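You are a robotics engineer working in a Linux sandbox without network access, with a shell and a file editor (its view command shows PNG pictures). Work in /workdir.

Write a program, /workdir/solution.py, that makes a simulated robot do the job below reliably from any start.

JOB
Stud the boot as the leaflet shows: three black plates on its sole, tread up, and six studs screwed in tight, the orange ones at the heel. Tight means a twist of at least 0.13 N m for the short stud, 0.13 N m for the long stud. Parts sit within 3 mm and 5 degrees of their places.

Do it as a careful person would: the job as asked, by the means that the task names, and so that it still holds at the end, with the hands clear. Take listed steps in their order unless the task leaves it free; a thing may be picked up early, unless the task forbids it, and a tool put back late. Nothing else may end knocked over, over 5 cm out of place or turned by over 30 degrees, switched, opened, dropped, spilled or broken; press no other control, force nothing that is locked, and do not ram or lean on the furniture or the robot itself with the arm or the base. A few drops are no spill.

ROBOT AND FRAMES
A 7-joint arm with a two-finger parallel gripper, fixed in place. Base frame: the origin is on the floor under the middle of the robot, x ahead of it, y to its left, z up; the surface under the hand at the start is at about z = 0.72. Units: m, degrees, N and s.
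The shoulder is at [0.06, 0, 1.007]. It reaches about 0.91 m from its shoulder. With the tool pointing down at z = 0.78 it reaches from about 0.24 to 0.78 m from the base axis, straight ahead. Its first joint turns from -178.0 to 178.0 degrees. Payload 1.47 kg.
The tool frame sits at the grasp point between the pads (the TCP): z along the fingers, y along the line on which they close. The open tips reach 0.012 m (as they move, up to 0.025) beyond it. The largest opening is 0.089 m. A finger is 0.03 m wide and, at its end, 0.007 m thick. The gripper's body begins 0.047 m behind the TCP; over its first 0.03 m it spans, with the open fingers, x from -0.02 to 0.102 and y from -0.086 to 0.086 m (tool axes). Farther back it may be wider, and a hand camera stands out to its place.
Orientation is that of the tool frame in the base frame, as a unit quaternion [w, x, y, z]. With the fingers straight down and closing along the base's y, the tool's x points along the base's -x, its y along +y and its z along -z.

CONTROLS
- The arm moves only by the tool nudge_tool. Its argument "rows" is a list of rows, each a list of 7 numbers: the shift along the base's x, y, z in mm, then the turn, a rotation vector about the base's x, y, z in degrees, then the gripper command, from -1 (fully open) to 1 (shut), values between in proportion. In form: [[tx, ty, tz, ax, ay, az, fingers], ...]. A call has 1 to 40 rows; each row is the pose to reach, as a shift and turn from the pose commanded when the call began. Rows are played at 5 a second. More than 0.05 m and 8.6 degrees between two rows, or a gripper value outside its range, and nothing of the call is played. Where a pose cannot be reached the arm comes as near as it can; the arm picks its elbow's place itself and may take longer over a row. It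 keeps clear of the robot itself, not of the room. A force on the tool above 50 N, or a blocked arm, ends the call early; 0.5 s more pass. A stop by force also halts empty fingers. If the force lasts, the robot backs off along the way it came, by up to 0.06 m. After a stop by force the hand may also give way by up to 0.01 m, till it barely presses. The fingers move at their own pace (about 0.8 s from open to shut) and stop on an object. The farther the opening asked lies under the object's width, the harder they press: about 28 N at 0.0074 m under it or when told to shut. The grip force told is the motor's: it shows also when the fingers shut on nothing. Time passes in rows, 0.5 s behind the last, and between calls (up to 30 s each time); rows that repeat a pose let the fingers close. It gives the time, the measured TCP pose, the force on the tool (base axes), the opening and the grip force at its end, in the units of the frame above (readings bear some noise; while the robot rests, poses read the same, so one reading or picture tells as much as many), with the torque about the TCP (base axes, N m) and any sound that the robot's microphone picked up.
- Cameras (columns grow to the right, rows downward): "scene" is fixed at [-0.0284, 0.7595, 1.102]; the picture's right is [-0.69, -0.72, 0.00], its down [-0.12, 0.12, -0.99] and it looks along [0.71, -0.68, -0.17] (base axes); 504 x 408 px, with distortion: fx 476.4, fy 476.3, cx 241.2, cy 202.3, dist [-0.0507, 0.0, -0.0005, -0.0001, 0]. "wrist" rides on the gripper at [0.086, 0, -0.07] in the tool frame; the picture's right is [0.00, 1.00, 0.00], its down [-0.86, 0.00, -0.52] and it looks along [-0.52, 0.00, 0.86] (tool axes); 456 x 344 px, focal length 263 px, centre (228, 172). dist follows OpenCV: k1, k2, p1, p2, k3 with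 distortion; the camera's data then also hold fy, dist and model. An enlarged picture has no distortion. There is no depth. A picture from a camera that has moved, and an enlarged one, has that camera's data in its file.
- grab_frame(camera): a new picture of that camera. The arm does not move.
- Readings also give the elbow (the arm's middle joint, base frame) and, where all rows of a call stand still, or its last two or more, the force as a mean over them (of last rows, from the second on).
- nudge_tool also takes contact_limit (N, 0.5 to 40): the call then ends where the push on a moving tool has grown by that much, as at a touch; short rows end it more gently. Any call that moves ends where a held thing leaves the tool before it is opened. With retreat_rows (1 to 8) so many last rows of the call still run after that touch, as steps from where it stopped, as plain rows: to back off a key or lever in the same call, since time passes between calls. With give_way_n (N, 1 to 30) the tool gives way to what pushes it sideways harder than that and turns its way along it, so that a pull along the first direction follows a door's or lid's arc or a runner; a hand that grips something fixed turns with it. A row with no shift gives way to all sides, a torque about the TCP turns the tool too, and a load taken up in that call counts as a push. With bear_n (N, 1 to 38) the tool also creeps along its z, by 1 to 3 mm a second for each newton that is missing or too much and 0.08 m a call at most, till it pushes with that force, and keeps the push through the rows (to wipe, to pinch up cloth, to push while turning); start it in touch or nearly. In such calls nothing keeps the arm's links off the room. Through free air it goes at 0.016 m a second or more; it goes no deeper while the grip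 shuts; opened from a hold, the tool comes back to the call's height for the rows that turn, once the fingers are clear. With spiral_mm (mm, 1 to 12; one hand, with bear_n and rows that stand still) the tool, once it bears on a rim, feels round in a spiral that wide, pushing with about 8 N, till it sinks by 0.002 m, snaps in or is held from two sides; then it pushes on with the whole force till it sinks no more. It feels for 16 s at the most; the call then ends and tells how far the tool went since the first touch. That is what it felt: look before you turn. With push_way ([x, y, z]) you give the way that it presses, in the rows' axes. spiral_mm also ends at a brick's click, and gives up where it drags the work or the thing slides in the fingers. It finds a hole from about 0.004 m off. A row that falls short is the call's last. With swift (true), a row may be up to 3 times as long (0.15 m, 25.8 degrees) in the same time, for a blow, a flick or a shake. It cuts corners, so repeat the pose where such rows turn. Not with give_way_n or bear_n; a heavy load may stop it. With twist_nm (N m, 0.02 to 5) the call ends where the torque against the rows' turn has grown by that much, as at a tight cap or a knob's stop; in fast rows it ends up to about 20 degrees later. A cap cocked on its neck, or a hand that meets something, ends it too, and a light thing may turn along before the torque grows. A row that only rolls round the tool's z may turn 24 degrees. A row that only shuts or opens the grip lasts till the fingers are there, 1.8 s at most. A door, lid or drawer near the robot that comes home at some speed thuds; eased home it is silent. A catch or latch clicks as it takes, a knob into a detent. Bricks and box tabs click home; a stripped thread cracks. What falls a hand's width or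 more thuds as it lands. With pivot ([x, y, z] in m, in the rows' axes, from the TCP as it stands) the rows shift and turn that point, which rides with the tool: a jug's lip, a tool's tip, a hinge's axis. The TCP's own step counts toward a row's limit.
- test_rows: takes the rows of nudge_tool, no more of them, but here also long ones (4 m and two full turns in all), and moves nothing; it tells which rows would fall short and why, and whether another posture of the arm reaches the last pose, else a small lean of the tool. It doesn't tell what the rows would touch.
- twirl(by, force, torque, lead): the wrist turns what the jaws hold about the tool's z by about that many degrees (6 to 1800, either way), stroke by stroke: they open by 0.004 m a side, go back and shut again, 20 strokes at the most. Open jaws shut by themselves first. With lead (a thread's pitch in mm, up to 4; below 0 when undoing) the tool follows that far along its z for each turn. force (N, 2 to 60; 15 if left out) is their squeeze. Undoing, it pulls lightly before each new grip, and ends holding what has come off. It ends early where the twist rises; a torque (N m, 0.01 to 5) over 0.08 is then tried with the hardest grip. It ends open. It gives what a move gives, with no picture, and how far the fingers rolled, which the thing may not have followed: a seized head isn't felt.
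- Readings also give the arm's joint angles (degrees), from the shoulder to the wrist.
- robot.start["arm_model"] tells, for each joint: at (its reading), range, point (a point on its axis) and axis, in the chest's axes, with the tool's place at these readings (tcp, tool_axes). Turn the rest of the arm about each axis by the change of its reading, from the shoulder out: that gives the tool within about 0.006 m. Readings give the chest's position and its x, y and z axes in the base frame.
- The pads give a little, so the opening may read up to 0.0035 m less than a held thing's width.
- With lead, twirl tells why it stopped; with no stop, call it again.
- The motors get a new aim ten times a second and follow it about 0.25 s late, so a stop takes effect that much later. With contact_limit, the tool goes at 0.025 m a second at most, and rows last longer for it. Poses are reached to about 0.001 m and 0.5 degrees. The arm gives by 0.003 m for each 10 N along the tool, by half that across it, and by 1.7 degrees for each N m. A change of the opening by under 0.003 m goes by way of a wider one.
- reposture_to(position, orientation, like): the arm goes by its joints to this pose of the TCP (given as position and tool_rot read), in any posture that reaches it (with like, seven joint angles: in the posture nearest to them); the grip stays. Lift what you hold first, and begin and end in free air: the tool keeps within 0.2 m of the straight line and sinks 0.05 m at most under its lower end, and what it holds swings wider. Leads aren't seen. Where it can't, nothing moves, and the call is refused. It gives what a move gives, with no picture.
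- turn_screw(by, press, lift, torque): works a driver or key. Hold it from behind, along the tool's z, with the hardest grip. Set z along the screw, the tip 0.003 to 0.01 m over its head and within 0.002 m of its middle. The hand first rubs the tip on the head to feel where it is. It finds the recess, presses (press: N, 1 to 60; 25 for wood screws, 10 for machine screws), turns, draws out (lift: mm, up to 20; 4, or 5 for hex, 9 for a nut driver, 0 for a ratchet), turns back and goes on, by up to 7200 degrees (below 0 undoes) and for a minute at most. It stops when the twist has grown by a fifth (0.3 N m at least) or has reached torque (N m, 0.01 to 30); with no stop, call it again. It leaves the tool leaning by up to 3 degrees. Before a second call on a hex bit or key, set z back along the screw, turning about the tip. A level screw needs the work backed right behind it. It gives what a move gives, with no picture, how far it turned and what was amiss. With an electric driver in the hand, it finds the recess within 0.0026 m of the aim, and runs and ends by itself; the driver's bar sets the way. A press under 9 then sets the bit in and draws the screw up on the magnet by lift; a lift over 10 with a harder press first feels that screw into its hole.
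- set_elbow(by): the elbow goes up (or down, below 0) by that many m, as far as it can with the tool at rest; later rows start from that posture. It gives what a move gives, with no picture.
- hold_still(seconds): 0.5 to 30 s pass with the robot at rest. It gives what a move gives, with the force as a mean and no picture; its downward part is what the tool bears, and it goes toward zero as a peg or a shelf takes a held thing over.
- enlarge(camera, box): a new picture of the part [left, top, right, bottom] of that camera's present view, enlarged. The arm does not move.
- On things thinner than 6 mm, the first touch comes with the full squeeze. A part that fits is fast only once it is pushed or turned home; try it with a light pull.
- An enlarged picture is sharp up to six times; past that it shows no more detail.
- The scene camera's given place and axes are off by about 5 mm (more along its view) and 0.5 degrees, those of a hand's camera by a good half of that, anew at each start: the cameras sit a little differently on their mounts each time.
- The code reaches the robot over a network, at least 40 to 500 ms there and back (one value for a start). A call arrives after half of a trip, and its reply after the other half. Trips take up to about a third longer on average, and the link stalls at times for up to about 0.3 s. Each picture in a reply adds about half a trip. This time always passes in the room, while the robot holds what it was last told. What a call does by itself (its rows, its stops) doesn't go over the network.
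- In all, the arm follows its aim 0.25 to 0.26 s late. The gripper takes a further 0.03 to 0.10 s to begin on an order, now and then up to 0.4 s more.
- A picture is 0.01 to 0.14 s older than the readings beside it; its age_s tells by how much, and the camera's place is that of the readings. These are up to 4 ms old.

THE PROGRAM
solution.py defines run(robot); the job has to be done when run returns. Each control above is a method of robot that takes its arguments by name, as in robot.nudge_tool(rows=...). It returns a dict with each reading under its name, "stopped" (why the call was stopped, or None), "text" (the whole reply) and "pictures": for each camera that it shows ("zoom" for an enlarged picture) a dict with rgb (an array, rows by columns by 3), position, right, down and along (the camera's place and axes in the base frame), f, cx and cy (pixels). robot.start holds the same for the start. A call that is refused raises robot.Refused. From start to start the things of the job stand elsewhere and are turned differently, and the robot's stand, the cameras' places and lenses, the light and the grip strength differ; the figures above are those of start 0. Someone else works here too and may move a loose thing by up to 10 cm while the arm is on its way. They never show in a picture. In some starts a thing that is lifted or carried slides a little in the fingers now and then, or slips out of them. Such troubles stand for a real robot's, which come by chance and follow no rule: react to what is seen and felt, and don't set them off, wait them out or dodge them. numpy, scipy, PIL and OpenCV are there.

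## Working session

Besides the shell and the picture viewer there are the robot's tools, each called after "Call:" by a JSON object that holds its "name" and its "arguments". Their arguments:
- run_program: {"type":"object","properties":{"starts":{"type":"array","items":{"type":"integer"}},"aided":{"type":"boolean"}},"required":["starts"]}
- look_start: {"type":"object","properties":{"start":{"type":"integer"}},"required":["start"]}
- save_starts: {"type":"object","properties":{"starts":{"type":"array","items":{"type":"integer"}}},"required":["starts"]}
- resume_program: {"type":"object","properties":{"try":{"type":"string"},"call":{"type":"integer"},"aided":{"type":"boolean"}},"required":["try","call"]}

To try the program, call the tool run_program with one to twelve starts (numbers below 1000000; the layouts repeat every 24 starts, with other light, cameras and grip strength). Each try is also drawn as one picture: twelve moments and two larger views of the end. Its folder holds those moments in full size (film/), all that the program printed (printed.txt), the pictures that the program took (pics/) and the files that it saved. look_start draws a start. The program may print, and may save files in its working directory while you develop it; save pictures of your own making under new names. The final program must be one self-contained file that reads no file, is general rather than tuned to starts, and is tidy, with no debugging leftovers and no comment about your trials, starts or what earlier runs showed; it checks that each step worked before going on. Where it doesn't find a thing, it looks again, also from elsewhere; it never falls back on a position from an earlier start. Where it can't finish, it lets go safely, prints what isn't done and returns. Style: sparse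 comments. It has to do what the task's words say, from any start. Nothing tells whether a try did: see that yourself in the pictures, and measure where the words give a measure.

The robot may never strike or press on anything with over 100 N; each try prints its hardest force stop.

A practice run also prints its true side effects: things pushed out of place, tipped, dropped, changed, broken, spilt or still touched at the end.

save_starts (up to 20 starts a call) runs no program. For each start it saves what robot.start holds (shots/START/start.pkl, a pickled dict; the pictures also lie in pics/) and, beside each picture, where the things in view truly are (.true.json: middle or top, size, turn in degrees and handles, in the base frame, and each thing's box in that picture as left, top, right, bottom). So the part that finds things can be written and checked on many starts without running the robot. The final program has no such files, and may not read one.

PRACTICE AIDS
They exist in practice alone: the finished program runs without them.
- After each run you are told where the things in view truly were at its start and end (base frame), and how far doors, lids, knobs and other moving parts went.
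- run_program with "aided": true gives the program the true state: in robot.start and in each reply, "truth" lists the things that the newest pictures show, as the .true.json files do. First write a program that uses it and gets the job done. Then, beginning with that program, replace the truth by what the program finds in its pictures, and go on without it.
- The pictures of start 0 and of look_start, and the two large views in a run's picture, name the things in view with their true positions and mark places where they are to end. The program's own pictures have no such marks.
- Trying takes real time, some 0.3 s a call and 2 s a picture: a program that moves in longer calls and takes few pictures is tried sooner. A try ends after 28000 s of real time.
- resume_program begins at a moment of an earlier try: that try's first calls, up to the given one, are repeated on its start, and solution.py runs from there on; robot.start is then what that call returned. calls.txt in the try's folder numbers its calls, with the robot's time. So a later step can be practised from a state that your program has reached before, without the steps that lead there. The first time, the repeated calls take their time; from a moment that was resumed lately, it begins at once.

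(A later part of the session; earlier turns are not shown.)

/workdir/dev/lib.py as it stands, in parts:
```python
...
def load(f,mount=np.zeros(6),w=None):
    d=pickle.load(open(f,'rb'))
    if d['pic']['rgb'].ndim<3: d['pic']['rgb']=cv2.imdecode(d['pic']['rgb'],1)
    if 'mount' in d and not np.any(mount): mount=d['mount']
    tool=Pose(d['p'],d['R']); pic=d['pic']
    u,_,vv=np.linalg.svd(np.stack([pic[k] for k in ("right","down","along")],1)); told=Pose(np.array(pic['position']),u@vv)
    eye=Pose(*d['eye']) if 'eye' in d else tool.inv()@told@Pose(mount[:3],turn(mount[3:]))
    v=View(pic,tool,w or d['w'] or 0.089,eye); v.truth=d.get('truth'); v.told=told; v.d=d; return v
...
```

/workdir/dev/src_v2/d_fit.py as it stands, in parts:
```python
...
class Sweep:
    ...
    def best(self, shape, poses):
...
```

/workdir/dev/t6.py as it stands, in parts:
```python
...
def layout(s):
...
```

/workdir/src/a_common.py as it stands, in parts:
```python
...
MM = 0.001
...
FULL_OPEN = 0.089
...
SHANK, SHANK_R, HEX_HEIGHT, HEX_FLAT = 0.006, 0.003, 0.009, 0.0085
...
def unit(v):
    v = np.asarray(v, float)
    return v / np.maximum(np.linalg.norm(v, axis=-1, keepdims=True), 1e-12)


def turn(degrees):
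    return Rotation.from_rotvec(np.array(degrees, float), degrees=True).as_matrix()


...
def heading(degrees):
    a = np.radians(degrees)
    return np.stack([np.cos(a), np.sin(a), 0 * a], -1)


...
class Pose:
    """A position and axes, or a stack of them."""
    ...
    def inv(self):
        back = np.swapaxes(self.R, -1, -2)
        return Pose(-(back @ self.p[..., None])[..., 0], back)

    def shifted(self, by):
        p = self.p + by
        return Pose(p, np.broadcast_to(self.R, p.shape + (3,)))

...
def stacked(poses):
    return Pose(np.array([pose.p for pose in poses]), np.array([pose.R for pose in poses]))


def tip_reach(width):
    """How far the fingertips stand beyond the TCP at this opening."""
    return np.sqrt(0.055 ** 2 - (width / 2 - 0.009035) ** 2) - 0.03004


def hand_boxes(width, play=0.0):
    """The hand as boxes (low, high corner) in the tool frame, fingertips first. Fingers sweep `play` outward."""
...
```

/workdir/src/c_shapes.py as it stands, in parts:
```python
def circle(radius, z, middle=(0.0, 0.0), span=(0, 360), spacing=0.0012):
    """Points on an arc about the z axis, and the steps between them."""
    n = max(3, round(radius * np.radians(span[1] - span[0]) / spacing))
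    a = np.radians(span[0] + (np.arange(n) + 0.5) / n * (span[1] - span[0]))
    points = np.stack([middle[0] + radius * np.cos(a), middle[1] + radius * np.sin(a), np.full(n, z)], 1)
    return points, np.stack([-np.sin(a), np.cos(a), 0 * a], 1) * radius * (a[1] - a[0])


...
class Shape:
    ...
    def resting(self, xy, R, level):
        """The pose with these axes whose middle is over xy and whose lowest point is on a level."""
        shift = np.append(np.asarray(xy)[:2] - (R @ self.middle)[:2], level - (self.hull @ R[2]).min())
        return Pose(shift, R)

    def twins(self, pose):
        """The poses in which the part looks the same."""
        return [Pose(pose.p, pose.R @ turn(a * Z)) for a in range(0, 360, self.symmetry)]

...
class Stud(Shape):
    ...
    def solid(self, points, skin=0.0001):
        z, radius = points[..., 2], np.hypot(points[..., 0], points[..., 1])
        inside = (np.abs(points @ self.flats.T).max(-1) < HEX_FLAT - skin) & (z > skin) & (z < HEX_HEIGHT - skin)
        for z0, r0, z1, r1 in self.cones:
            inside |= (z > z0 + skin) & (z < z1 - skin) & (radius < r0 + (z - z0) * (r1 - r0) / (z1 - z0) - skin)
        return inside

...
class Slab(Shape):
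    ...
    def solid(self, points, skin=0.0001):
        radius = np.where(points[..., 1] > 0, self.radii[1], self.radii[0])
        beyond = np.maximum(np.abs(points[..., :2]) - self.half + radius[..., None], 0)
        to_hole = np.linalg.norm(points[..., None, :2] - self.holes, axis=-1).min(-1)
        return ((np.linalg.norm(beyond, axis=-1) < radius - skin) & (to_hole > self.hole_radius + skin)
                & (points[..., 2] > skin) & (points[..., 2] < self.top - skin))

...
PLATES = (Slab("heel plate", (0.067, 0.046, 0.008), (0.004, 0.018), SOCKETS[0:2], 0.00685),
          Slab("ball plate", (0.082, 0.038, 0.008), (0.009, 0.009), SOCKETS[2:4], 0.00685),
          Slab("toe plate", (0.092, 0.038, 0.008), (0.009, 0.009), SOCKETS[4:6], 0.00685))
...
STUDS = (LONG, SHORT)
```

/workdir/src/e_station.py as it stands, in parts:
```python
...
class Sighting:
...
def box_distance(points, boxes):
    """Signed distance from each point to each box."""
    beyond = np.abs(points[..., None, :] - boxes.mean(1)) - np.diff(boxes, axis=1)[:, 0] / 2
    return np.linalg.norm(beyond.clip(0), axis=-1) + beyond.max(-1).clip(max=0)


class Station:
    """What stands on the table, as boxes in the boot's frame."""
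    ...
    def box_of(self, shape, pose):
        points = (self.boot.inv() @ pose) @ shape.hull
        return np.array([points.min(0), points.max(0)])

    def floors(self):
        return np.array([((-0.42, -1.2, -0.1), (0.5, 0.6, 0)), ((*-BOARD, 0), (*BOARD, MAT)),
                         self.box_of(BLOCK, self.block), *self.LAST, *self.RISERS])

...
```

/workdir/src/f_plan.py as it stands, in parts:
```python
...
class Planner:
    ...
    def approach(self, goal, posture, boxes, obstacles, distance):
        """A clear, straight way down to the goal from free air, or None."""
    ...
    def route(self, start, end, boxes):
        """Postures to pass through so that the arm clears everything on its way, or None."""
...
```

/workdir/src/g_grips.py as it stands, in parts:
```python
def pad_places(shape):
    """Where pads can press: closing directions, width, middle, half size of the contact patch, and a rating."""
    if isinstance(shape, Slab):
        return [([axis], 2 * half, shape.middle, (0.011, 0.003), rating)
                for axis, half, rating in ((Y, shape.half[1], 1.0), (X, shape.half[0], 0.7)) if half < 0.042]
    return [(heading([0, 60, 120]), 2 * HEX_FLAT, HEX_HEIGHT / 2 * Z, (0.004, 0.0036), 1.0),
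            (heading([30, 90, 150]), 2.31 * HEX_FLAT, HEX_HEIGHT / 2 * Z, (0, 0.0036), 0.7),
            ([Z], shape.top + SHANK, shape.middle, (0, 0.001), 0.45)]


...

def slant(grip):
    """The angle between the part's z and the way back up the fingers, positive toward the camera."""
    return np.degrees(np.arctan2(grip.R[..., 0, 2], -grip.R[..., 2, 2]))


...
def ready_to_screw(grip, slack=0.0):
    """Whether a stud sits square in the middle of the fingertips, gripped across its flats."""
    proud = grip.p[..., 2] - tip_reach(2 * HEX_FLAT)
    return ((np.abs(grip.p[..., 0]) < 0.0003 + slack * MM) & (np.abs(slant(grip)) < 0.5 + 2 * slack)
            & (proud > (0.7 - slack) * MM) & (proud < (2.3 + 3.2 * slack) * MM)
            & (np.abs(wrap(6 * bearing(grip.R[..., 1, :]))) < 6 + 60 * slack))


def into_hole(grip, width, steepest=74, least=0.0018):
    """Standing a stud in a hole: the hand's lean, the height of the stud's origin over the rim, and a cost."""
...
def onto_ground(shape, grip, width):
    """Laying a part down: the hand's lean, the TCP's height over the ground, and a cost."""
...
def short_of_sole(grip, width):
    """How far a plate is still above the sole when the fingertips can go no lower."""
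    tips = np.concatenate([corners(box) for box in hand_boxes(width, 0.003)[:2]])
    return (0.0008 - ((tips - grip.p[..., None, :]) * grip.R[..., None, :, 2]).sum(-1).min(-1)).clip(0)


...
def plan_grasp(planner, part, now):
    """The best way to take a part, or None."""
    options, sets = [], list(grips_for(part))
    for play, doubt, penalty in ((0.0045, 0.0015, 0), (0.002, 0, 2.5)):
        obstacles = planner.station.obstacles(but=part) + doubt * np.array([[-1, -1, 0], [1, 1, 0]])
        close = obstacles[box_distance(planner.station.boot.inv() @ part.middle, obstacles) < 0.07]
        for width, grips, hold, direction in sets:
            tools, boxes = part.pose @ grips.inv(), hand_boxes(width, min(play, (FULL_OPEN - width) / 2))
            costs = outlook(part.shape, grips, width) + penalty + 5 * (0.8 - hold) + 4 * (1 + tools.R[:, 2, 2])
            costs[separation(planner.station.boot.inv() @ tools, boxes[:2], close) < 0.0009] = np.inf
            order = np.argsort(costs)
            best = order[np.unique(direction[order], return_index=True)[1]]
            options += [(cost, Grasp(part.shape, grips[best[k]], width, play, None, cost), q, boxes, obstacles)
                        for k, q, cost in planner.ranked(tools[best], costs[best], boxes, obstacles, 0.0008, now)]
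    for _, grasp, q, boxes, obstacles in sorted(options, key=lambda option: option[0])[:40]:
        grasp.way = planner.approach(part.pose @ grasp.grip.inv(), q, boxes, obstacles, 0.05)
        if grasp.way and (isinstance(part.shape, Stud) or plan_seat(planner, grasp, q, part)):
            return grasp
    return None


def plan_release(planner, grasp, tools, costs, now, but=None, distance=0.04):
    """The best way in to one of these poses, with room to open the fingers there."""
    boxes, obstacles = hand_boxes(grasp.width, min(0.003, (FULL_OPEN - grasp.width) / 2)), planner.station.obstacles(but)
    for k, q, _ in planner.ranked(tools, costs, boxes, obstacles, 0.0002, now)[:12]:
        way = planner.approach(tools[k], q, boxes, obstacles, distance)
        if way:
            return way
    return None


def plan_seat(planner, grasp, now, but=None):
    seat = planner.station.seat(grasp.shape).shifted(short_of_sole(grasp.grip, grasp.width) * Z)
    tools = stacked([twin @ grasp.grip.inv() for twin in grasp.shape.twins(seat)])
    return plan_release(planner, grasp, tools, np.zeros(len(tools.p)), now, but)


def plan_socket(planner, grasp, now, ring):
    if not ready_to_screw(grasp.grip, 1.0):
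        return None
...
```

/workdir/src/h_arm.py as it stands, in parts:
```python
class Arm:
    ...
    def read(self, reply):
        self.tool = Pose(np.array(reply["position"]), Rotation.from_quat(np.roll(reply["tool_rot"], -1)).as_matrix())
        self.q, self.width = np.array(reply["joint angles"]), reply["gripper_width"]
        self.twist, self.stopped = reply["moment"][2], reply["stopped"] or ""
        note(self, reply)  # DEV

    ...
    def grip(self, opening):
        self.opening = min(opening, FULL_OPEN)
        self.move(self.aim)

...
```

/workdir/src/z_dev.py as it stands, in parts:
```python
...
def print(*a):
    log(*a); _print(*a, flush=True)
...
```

View /workdir/pics/a.png

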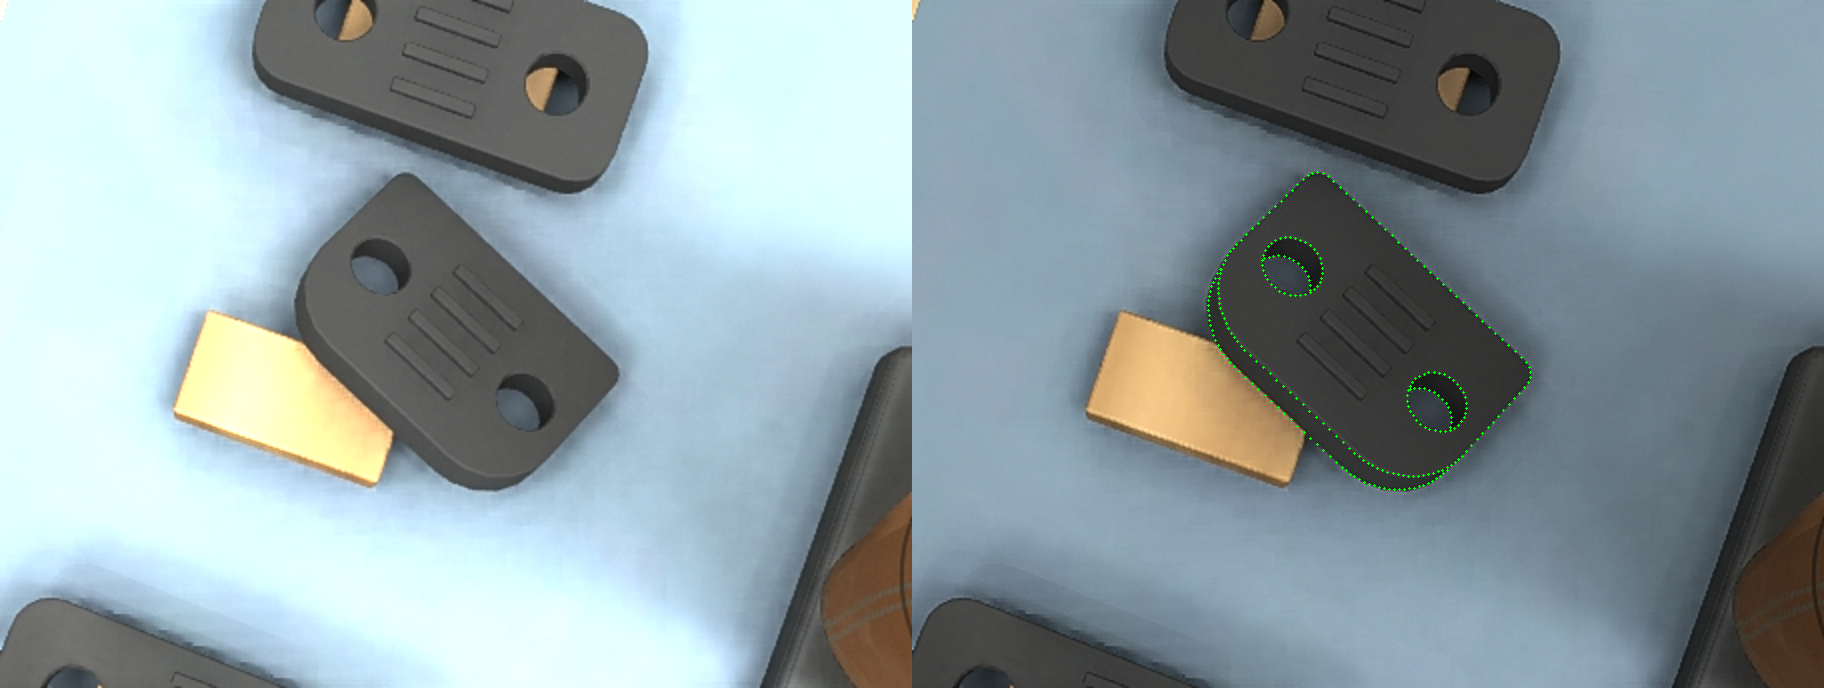

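```bash
cd /workdir; cp -r src dev/src_v3; cat > dev/cover.py <<'EOF'
# python cover.py plate|stud N seed
__name__='x'; exec(open('/workdir/dev/t6.py').read())
from multiprocessing import Pool
kind,N,seed=sys.argv[1],int(sys.argv[2]),int(sys.argv[3])
def settle(st,sh,xy,yaw,others):
    boxes=np.concatenate([st.floors(),others.reshape(-1,2,3)]); best=(9,None)
    pts=np.array([[x,y,0] for x in np.linspace(-1,1,15)*sh.half[0] for y in np.linspace(-1,1,9)*sh.half[1]]); pts=pts[sh.solid(pts*0.97+[0,0,0.004])]
    for rx in range(-32,33,2):
        Rs=turn(yaw*Z)@turn(np.array([[rx,ry,0] for ry in range(-32,33,2)]))
        P=np.einsum('kij,nj->kni',Rs,pts)+np.append(xy,0)
        inside=((P[...,None,:2]>boxes[:,0,:2])&(P[...,None,:2]<boxes[:,1,:2])).all(-1)
        z=((inside*boxes[:,1,2]).max(-1)-P[...,2]).max(1); c=z+0.004*Rs[:,2,2]+1e-5*np.hypot(rx,np.arange(-32,33,2)); k=c.argmin()
        if c[k]<best[0]: best=c[k],Pose(np.append(xy,z[k]),Rs[k])
    return best[1]
def sample(i):
    rng=np.random.default_rng([seed,i]); st,ch=layout(int(rng.integers(24))); now=np.array([0,-10,0,100,0,80,0.])
    plates=[p for sh in PLATES for p in st.parts if p.shape is sh]; studs=[p for p in st.parts if p.shape in STUDS]
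    if kind=='plate':
        k=int(rng.integers(len(plates))); sh=plates[k].shape; st.parts=plates[k+1:]+studs
    else:
        k=int(rng.integers(len(studs))); sh=studs[k].shape; st.parts=studs[k+1:]
    others=np.array([st.box_of(p.shape,p.pose) for p in st.parts])
    while True:
        if kind=='plate':
            xy=rng.uniform([-0.15,0.0],[0.14,0.3]); pose=settle(st,sh,xy,rng.uniform(0,360),others)
            if box_distance(pose@sh.hull,np.array([((-0.03,-0.08,0.03),(0.03,0.11,0.2))])).min()<0: continue
        else:
            xy=rng.uniform([-0.22,-0.34],[0.18,0.15]); tilt=rng.choice(sh.tilts,p=np.array([1 if t==sh.lying else 0.1 for t in sh.tilts])/(1+0.1*(len(sh.tilts)-1)))
            R=turn(rng.uniform(0,360)*Z)@turn(tilt*Y); f=st.floors(); lv=(((xy>f[:,0,:2])&(xy<f[:,1,:2])).all(1)*f[:,1,2]).max()
            pose=sh.resting(xy,R,lv)
            if box_distance(pose@sh.hull,np.concatenate([f,others.reshape(-1,2,3),[((-0.03,-0.08,0.025),(0.03,0.11,0.2))]])).min()<-1e-4: continue
        break
    part=Sighting(sh,st.boot@pose); st.parts.append(part); pl=Planner(ch,st); t0=time.time()
    g=plan_grasp(pl,part,now); ok=g and pl.route(now,g.way.posture,hand_boxes(g.width,g.play))
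    if not g and 'plan_shove' in globals(): ok=-1 if plan_shove(pl,part,now) else 0
    return dict(i=i,boot=st.boot.p,xy=xy,z=pose.p[2],tilt=part.tilt,name=sh.name,cost=g and g.cost,route=ok,t=time.time()-t0,hull=(pose@sh.hull)[:,:2])
if len(sys.argv)>4:
    print({k:v for k,v in sample(int(sys.argv[4])).items() if k!='hull'}); sys.exit()
with Pool(2) as p: out=p.map(sample,range(N),1)
S=2000; im=np.full((1500,900,3),255,np.uint8); px=lambda q:(np.asarray(q)[...,:2]*[S,-S]+[480,680]).astype(np.int32)
st=Station(Pose(np.array([0.605,0,0.72]),np.eye(3)))
for b in np.concatenate([st.floors()[1:],st.BOOT]): cv2.rectangle(im,tuple(px(b[0]).tolist()),tuple(px(b[1]).tolist()),(0,0,0),1)
for o in out:
    col=((200,0,200) if o['route']==-1 else (255,0,0)) if o['cost'] is None else (0,0,255) if not o['route'] else (0,170,0) if o['cost']<(8 if kind=='plate' else 12) else (200,170,0)
    cv2.circle(im,tuple(px(o['xy']).tolist()),6,col,-1)
    if o['cost'] is None: cv2.polylines(im,[cv2.convexHull(px(o['hull']))],True,col,1); cv2.putText(im,f"{o['i']}",tuple((px(o['xy'])+6).tolist()),0,0.4,(0,0,0),1)
im=im[:760] if kind=='plate' else im[340:1420]
cv2.imwrite(f'/workdir/pics/cover_{kind}.png',im[...,::-1])
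print(kind,'no plan',sum(o['cost'] is None for o in out),'shove',sum(o['route']==-1 for o in out),'no route',sum(o['cost'] is not None and not o['route'] for o in out),'of',N,'max t',max(o['t'] for o in out))
EOF
export OMP_NUM_THREADS=1 OPENBLAS_NUM_THREADS=1; time python3 dev/cover.py plate 160 1; time python3 dev/cover.py stud 240 1
```

```text
Traceback (most recent call last):
  File "/workdir/dev/cover.py", line 39, in <module>
    with Pool(2) as p: out=p.map(sample,range(N),1)
                           ~~~~~^^^^^^^^^^^^^^^^^^^
_pickle.PicklingError: Can't pickle <function sample at 0x7ff9b32fc9a0>: import of module 'x' failed

real	0m1.029s
user	0m0.841s
sys	0m0.135s
Traceback (most recent call last):
  File "/workdir/dev/cover.py", line 39, in <module>
    with Pool(2) as p: out=p.map(sample,range(N),1)
                           ~~~~~^^^^^^^^^^^^^^^^^^^
_pickle.PicklingError: Can't pickle <function sample at 0x7fc9e73c49a0>: import of module 'x' failed

real	0m0.878s
user	0m0.780s
sys	0m0.103s
```

```bash
cd /workdir; sed -i "s/^from multiprocessing import Pool/__name__='__main__'; from multiprocessing import Pool/" dev/cover.py; export OMP_NUM_THREADS=1 OPENBLAS_NUM_THREADS=1; time python3 dev/cover.py plate 160 1; time python3 dev/cover.py stud 240 1; python3 -c "
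import cv2,numpy as np
a=cv2.imread('pics/cover_plate.png');b=cv2.imread('pics/cover_stud.png');a=cv2.copyMakeBorder(a,0,b.shape[0]-a.shape[0],0,0,0,value=(255,255,255));cv2.imwrite('pics/a.png',np.hstack([a,b]))"
```

```text
plate no plan 61 shove 0 no route 0 of 160 max t 2.280665159225464
stud no plan 53 shove 0 no route 1 of 240 max t 3.996908664703369
real	1m13.058s
user	2m17.441s
sys	0m5.632s

real	1m37.293s
user	3m3.912s
sys	0m6.271s
```

View /workdir/pics/a.png

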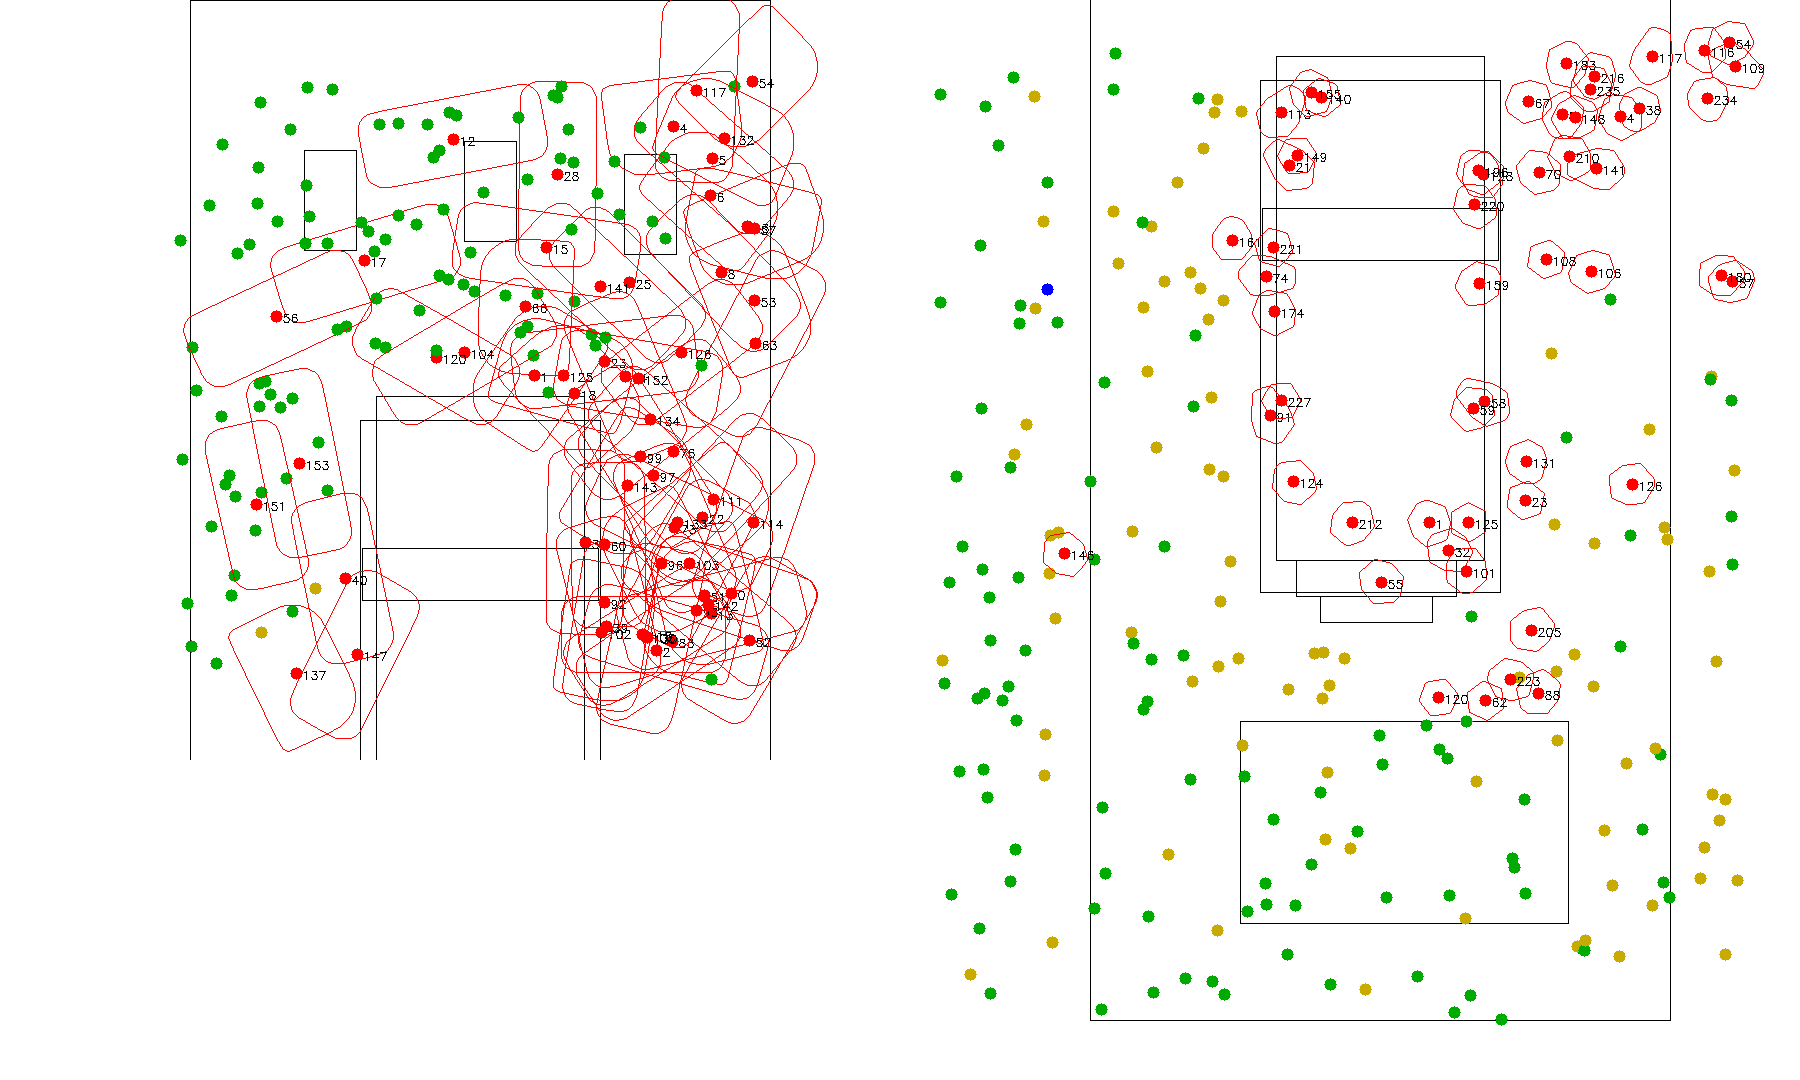

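```bash
cd /workdir; python3 - <<'EOF'
p='src/g_grips.py'; s=open(p).read()
def sub(a,b,cnt=1):
    global s
    assert s.count(a)>=1,a
    s=s.replace(a,b,cnt)
def between(a,b,new):
    global s
    i=s.index(a); j=s.index(b,i) if b else len(s)
    s=s[:i]+new+s[j:]
between('def pad_places','def slant(','''def pad_places(part):
    """Yields where pads can press: closing directions, middle, reach to a pad, half size of the patch, a rating."""
    shape = part.shape
    if shape in STUDS:
        yield heading([0, 60, 120]), HEX_HEIGHT / 2 * Z, HEX_FLAT * Y, (0.004, 0.0036), 1.0
        yield heading([30, 90, 150]), HEX_HEIGHT / 2 * Z, 1.155 * HEX_FLAT * Y, (0, 0.0036), 0.7
        yield [Z], shape.middle, (shape.top + SHANK) / 2 * Y, (0, 0.001), 0.45
        return
    for axis, half, rating in ((Y, shape.half[1], 1.0), (X, shape.half[0], 0.7)):
        yield [axis], shape.middle, half * Y, (0.011, 0.003), rating
        # A propped plate can also be pinched by two edges, with the hand less tilted than it is.
        tilt = np.degrees(np.arcsin(axis @ part.pose.R[2]))
        for roll in np.arange(5, abs(tilt) + 10, 5) * np.sign(tilt) * -1 if abs(tilt) > 5 else ():
            closing = turn(roll * np.cross(axis, Z)) @ axis
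            edge = turn(-roll * X) @ (half * Y + np.sign(roll) * shape.middle)
            yield [closing], shape.middle, edge, (0.011, 0.001), 0.6 * rating


def grips_for(part):
    """Yields sets of grips from above: width, the part's poses in the tool frame, their hold, their direction."""
    up, stud = part.pose.R[2], part.shape in STUDS
    for closings, middle, reach, patch, rating in pad_places(part):
        axes, patches, width = [], [], 2 * reach[1]
        for closing in closings:
            upright = X if closing[2] == 1 else unit(Z - closing[2] * closing)
            spread = np.array([a * patch[0] * np.cross(closing, upright) + (b * patch[1] - abs(reach[2])) * upright
                               for a, b in itertools.product(np.linspace(-1, 1, 5), repeat=2)])
            for z in turn(np.outer(np.arange(0, 360, 5), closing)) @ -upright:
                if z @ up < -0.55 and abs(closing @ up) < 0.45:
                    axes += [[np.cross(y, z), y, z] for y in (closing, -closing)]
                    patches += [spread, spread]
        if not axes or width > FULL_OPEN - 0.005:
            continue
        places = np.array([[x * MM, 0, tip_reach(width) - depth * MM - abs(reach[2])]
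                           for x in range(-14, 15, 2) for depth in np.arange(-3.5, 8)])
        direction, place = np.indices((len(axes), len(places))).reshape(2, -1)
        x, _, z = np.moveaxis(places[place, None] + (patches @ np.swapaxes(axes, 1, 2))[direction], -1, 0)
        hold = np.minimum((0.015 - np.abs(x)) / 0.002, np.sqrt((tip_reach(width) - z).clip(0) / 0.004))
        hold = hold.clip(0, 1).mean(1) ** (1 if stud else 0.5)
        direction, place, hold = (v[hold > 0.35] for v in (direction, place, hold))
        R = np.array(axes)[direction]
        yield width, Pose(places[place] - R @ middle, R), rating * hold.clip(max=0.8), direction


''')
sub('''    if isinstance(shape, Slab):
        short = short_of_sole(grips, width)
        return np.where(short < 0.003, np.abs(grips.p[:, 0]) / 0.03 + np.abs(short - 0.0022) / 0.003, np.inf)
    return np.min([np.where(ready_to_screw(grips), 0, np.inf), 5 + into_hole(grips, width)[2],
                   10 + onto_ground(shape, grips, width)[2]], 0)
''','''    if shape in STUDS:
        direct = np.minimum(np.where(ready_to_screw(grips), 0, np.inf), 5 + into_hole(grips, width)[2])
    else:
        short = short_of_sole(grips, width)
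        direct = np.where(short < 0.003, np.abs(grips.p[:, 0]) / 0.03 + np.abs(short - 0.0022) / 0.003, np.inf)
    return np.minimum(direct, 10 + onto_ground(shape, grips, width)[2])
''')
between('''    for _, grasp, q, boxes, obstacles in sorted(options''','def plan_release','''    fallback = None
    for _, grasp, q, boxes, obstacles in sorted(options, key=lambda option: option[0])[:40]:
        grasp.way = planner.approach(part.pose @ grasp.grip.inv(), q, boxes, obstacles, 0.05)
        if grasp.way and (part.shape in STUDS or plan_seat(planner, grasp, q, part)):
            return grasp
        fallback = fallback or grasp.way and grasp
    return fallback


''')
sub('''def plan_seat(planner, grasp, now, but=None):
    seat = planner.station.seat(grasp.shape).shifted(short_of_sole(grasp.grip, grasp.width) * Z)
    tools = stacked([twin @ grasp.grip.inv() for twin in grasp.shape.twins(seat)])
    return plan_release(planner, grasp, tools, np.zeros(len(tools.p)), now, but)
''','''def plan_seat(planner, grasp, now, but=None):
    short = short_of_sole(grasp.grip, grasp.width)
    if short > 0.005 or abs(grasp.grip.R[1, 2]) > 0.07:
        return None
    seat = planner.station.seat(grasp.shape).shifted(short * Z)
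    tools = stacked([twin @ grasp.grip.inv() for twin in grasp.shape.twins(seat)])
    return plan_release(planner, grasp, tools, np.zeros(len(tools.p)), now, but)
''')
open(p,'w').write(s)
EOF
cat > /tmp/b.py <<'EOF'
__name__='x'; exec(open('/workdir/dev/t6.py').read())
st,ch=layout(18); p=[p for p in st.parts if p.shape is PLATES[0]][0]; p.pose=Pose(*pickle.load(open('/tmp/p66.pkl','rb')))
pl=Planner(ch,st); now=np.array([0,-10,0,100,0,80,0.])
for c,m,r,_,_ in pad_places(p): print(np.round(c,2),r,'closing up',np.round(c[0]@p.pose.R[2],2))
t0=time.time(); g=plan_grasp(pl,p,now); print(g,time.time()-t0)
EOF
python3 /tmp/b.py; export OMP_NUM_THREADS=1 OPENBLAS_NUM_THREADS=1; time python3 dev/cover.py plate 160 1
```

```text
[[0. 1. 0.]] [0.    0.023 0.   ] closing up 0.3
[[ 0.    1.   -0.09]] [ 0.      0.0233 -0.002 ] closing up 0.22
[[ 0.    0.98 -0.17]] [0.     0.0233 0.0001] closing up 0.13
[[ 0.    0.97 -0.26]] [0.     0.0233 0.0021] closing up 0.04
[[ 0.    0.94 -0.34]] [0.     0.023  0.0041] closing up -0.04
[[ 0.    0.91 -0.42]] [0.     0.0225 0.0061] closing up -0.13
[[1. 0. 0.]] [0.     0.0335 0.    ] closing up 0.01
Grasp(shape=<x.Slab object at 0x7f795c8deba0>, grip=Pose(p=array([-0.0063,  0.    ,  0.024 ]), R=array([[ 0.    , -0.8192,  0.5736],
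       [-1.    , -0.    , -0.    ],
       [ 0.    , -0.5736, -0.8192]])), width=0.067, play=0.0045, way=Approach(posture=array([ 42.465 ,  59.6259,   0.5911,  54.9797, -19.043 ,  59.1801,  75.2107]), standoff=Pose(p=array([0.6323, 0.4552, 0.8085]), R=array([[ 0.8741, -0.3981,  0.2783],
       [-0.3819, -0.9173, -0.1125],
       [ 0.3   , -0.0079, -0.9539]])), above=Pose(p=array([0.6304, 0.4383, 0.7745]), R=array([[ 0.8741, -0.3981,  0.2783],
       [-0.3819, -0.9173, -0.1125],
       [ 0.3   , -0.0079, -0.9539]])), goal=Pose(p=array([0.6304, 0.4383, 0.7625]), R=array([[ 0.8741, -0.3981,  0.2783],
       [-0.3819, -0.9173, -0.1125],
       [ 0.3   , -0.0079, -0.9539]]))), cost=3.952569117087346, setbacks=0) 5.14315128326416
plate no plan 53 shove 0 no route 0 of 160 max t 6.3236541748046875
real	2m29.564s
user	4m51.898s
sys	0m2.754s
```

```bash
cd /workdir; ls src dev; wc -l src/*.py
```

```text
dev:
base.py
build.py
cal.pkl
cover.py
e1.py
e2.py
e3.py
e4.py
e5.py
e6.py
fix0.npy
grid.py
kin.py
lib.py
log.sh
src_v1
src_v2
src_v3
t1.py
t10.py
t2.py
t3.py
t4.py
t5.py
t6.py
t7.py
t8.py
t9.py
tight.py
v1.py
x1.py
x2.py
x3.py
x4.py
x5.py

src:
a_common.py
b_view.py
c_shapes.py
d_fit.py
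e_station.py
f_plan.py
g_grips.py
h_arm.py
i_job.py
z_dev.py
  134 src/a_common.py
  155 src/b_view.py
  131 src/c_shapes.py
   99 src/d_fit.py
  165 src/e_station.py
  162 src/f_plan.py
  207 src/g_grips.py
   95 src/h_arm.py
  483 src/i_job.py
   27 src/z_dev.py
 1658 total
```

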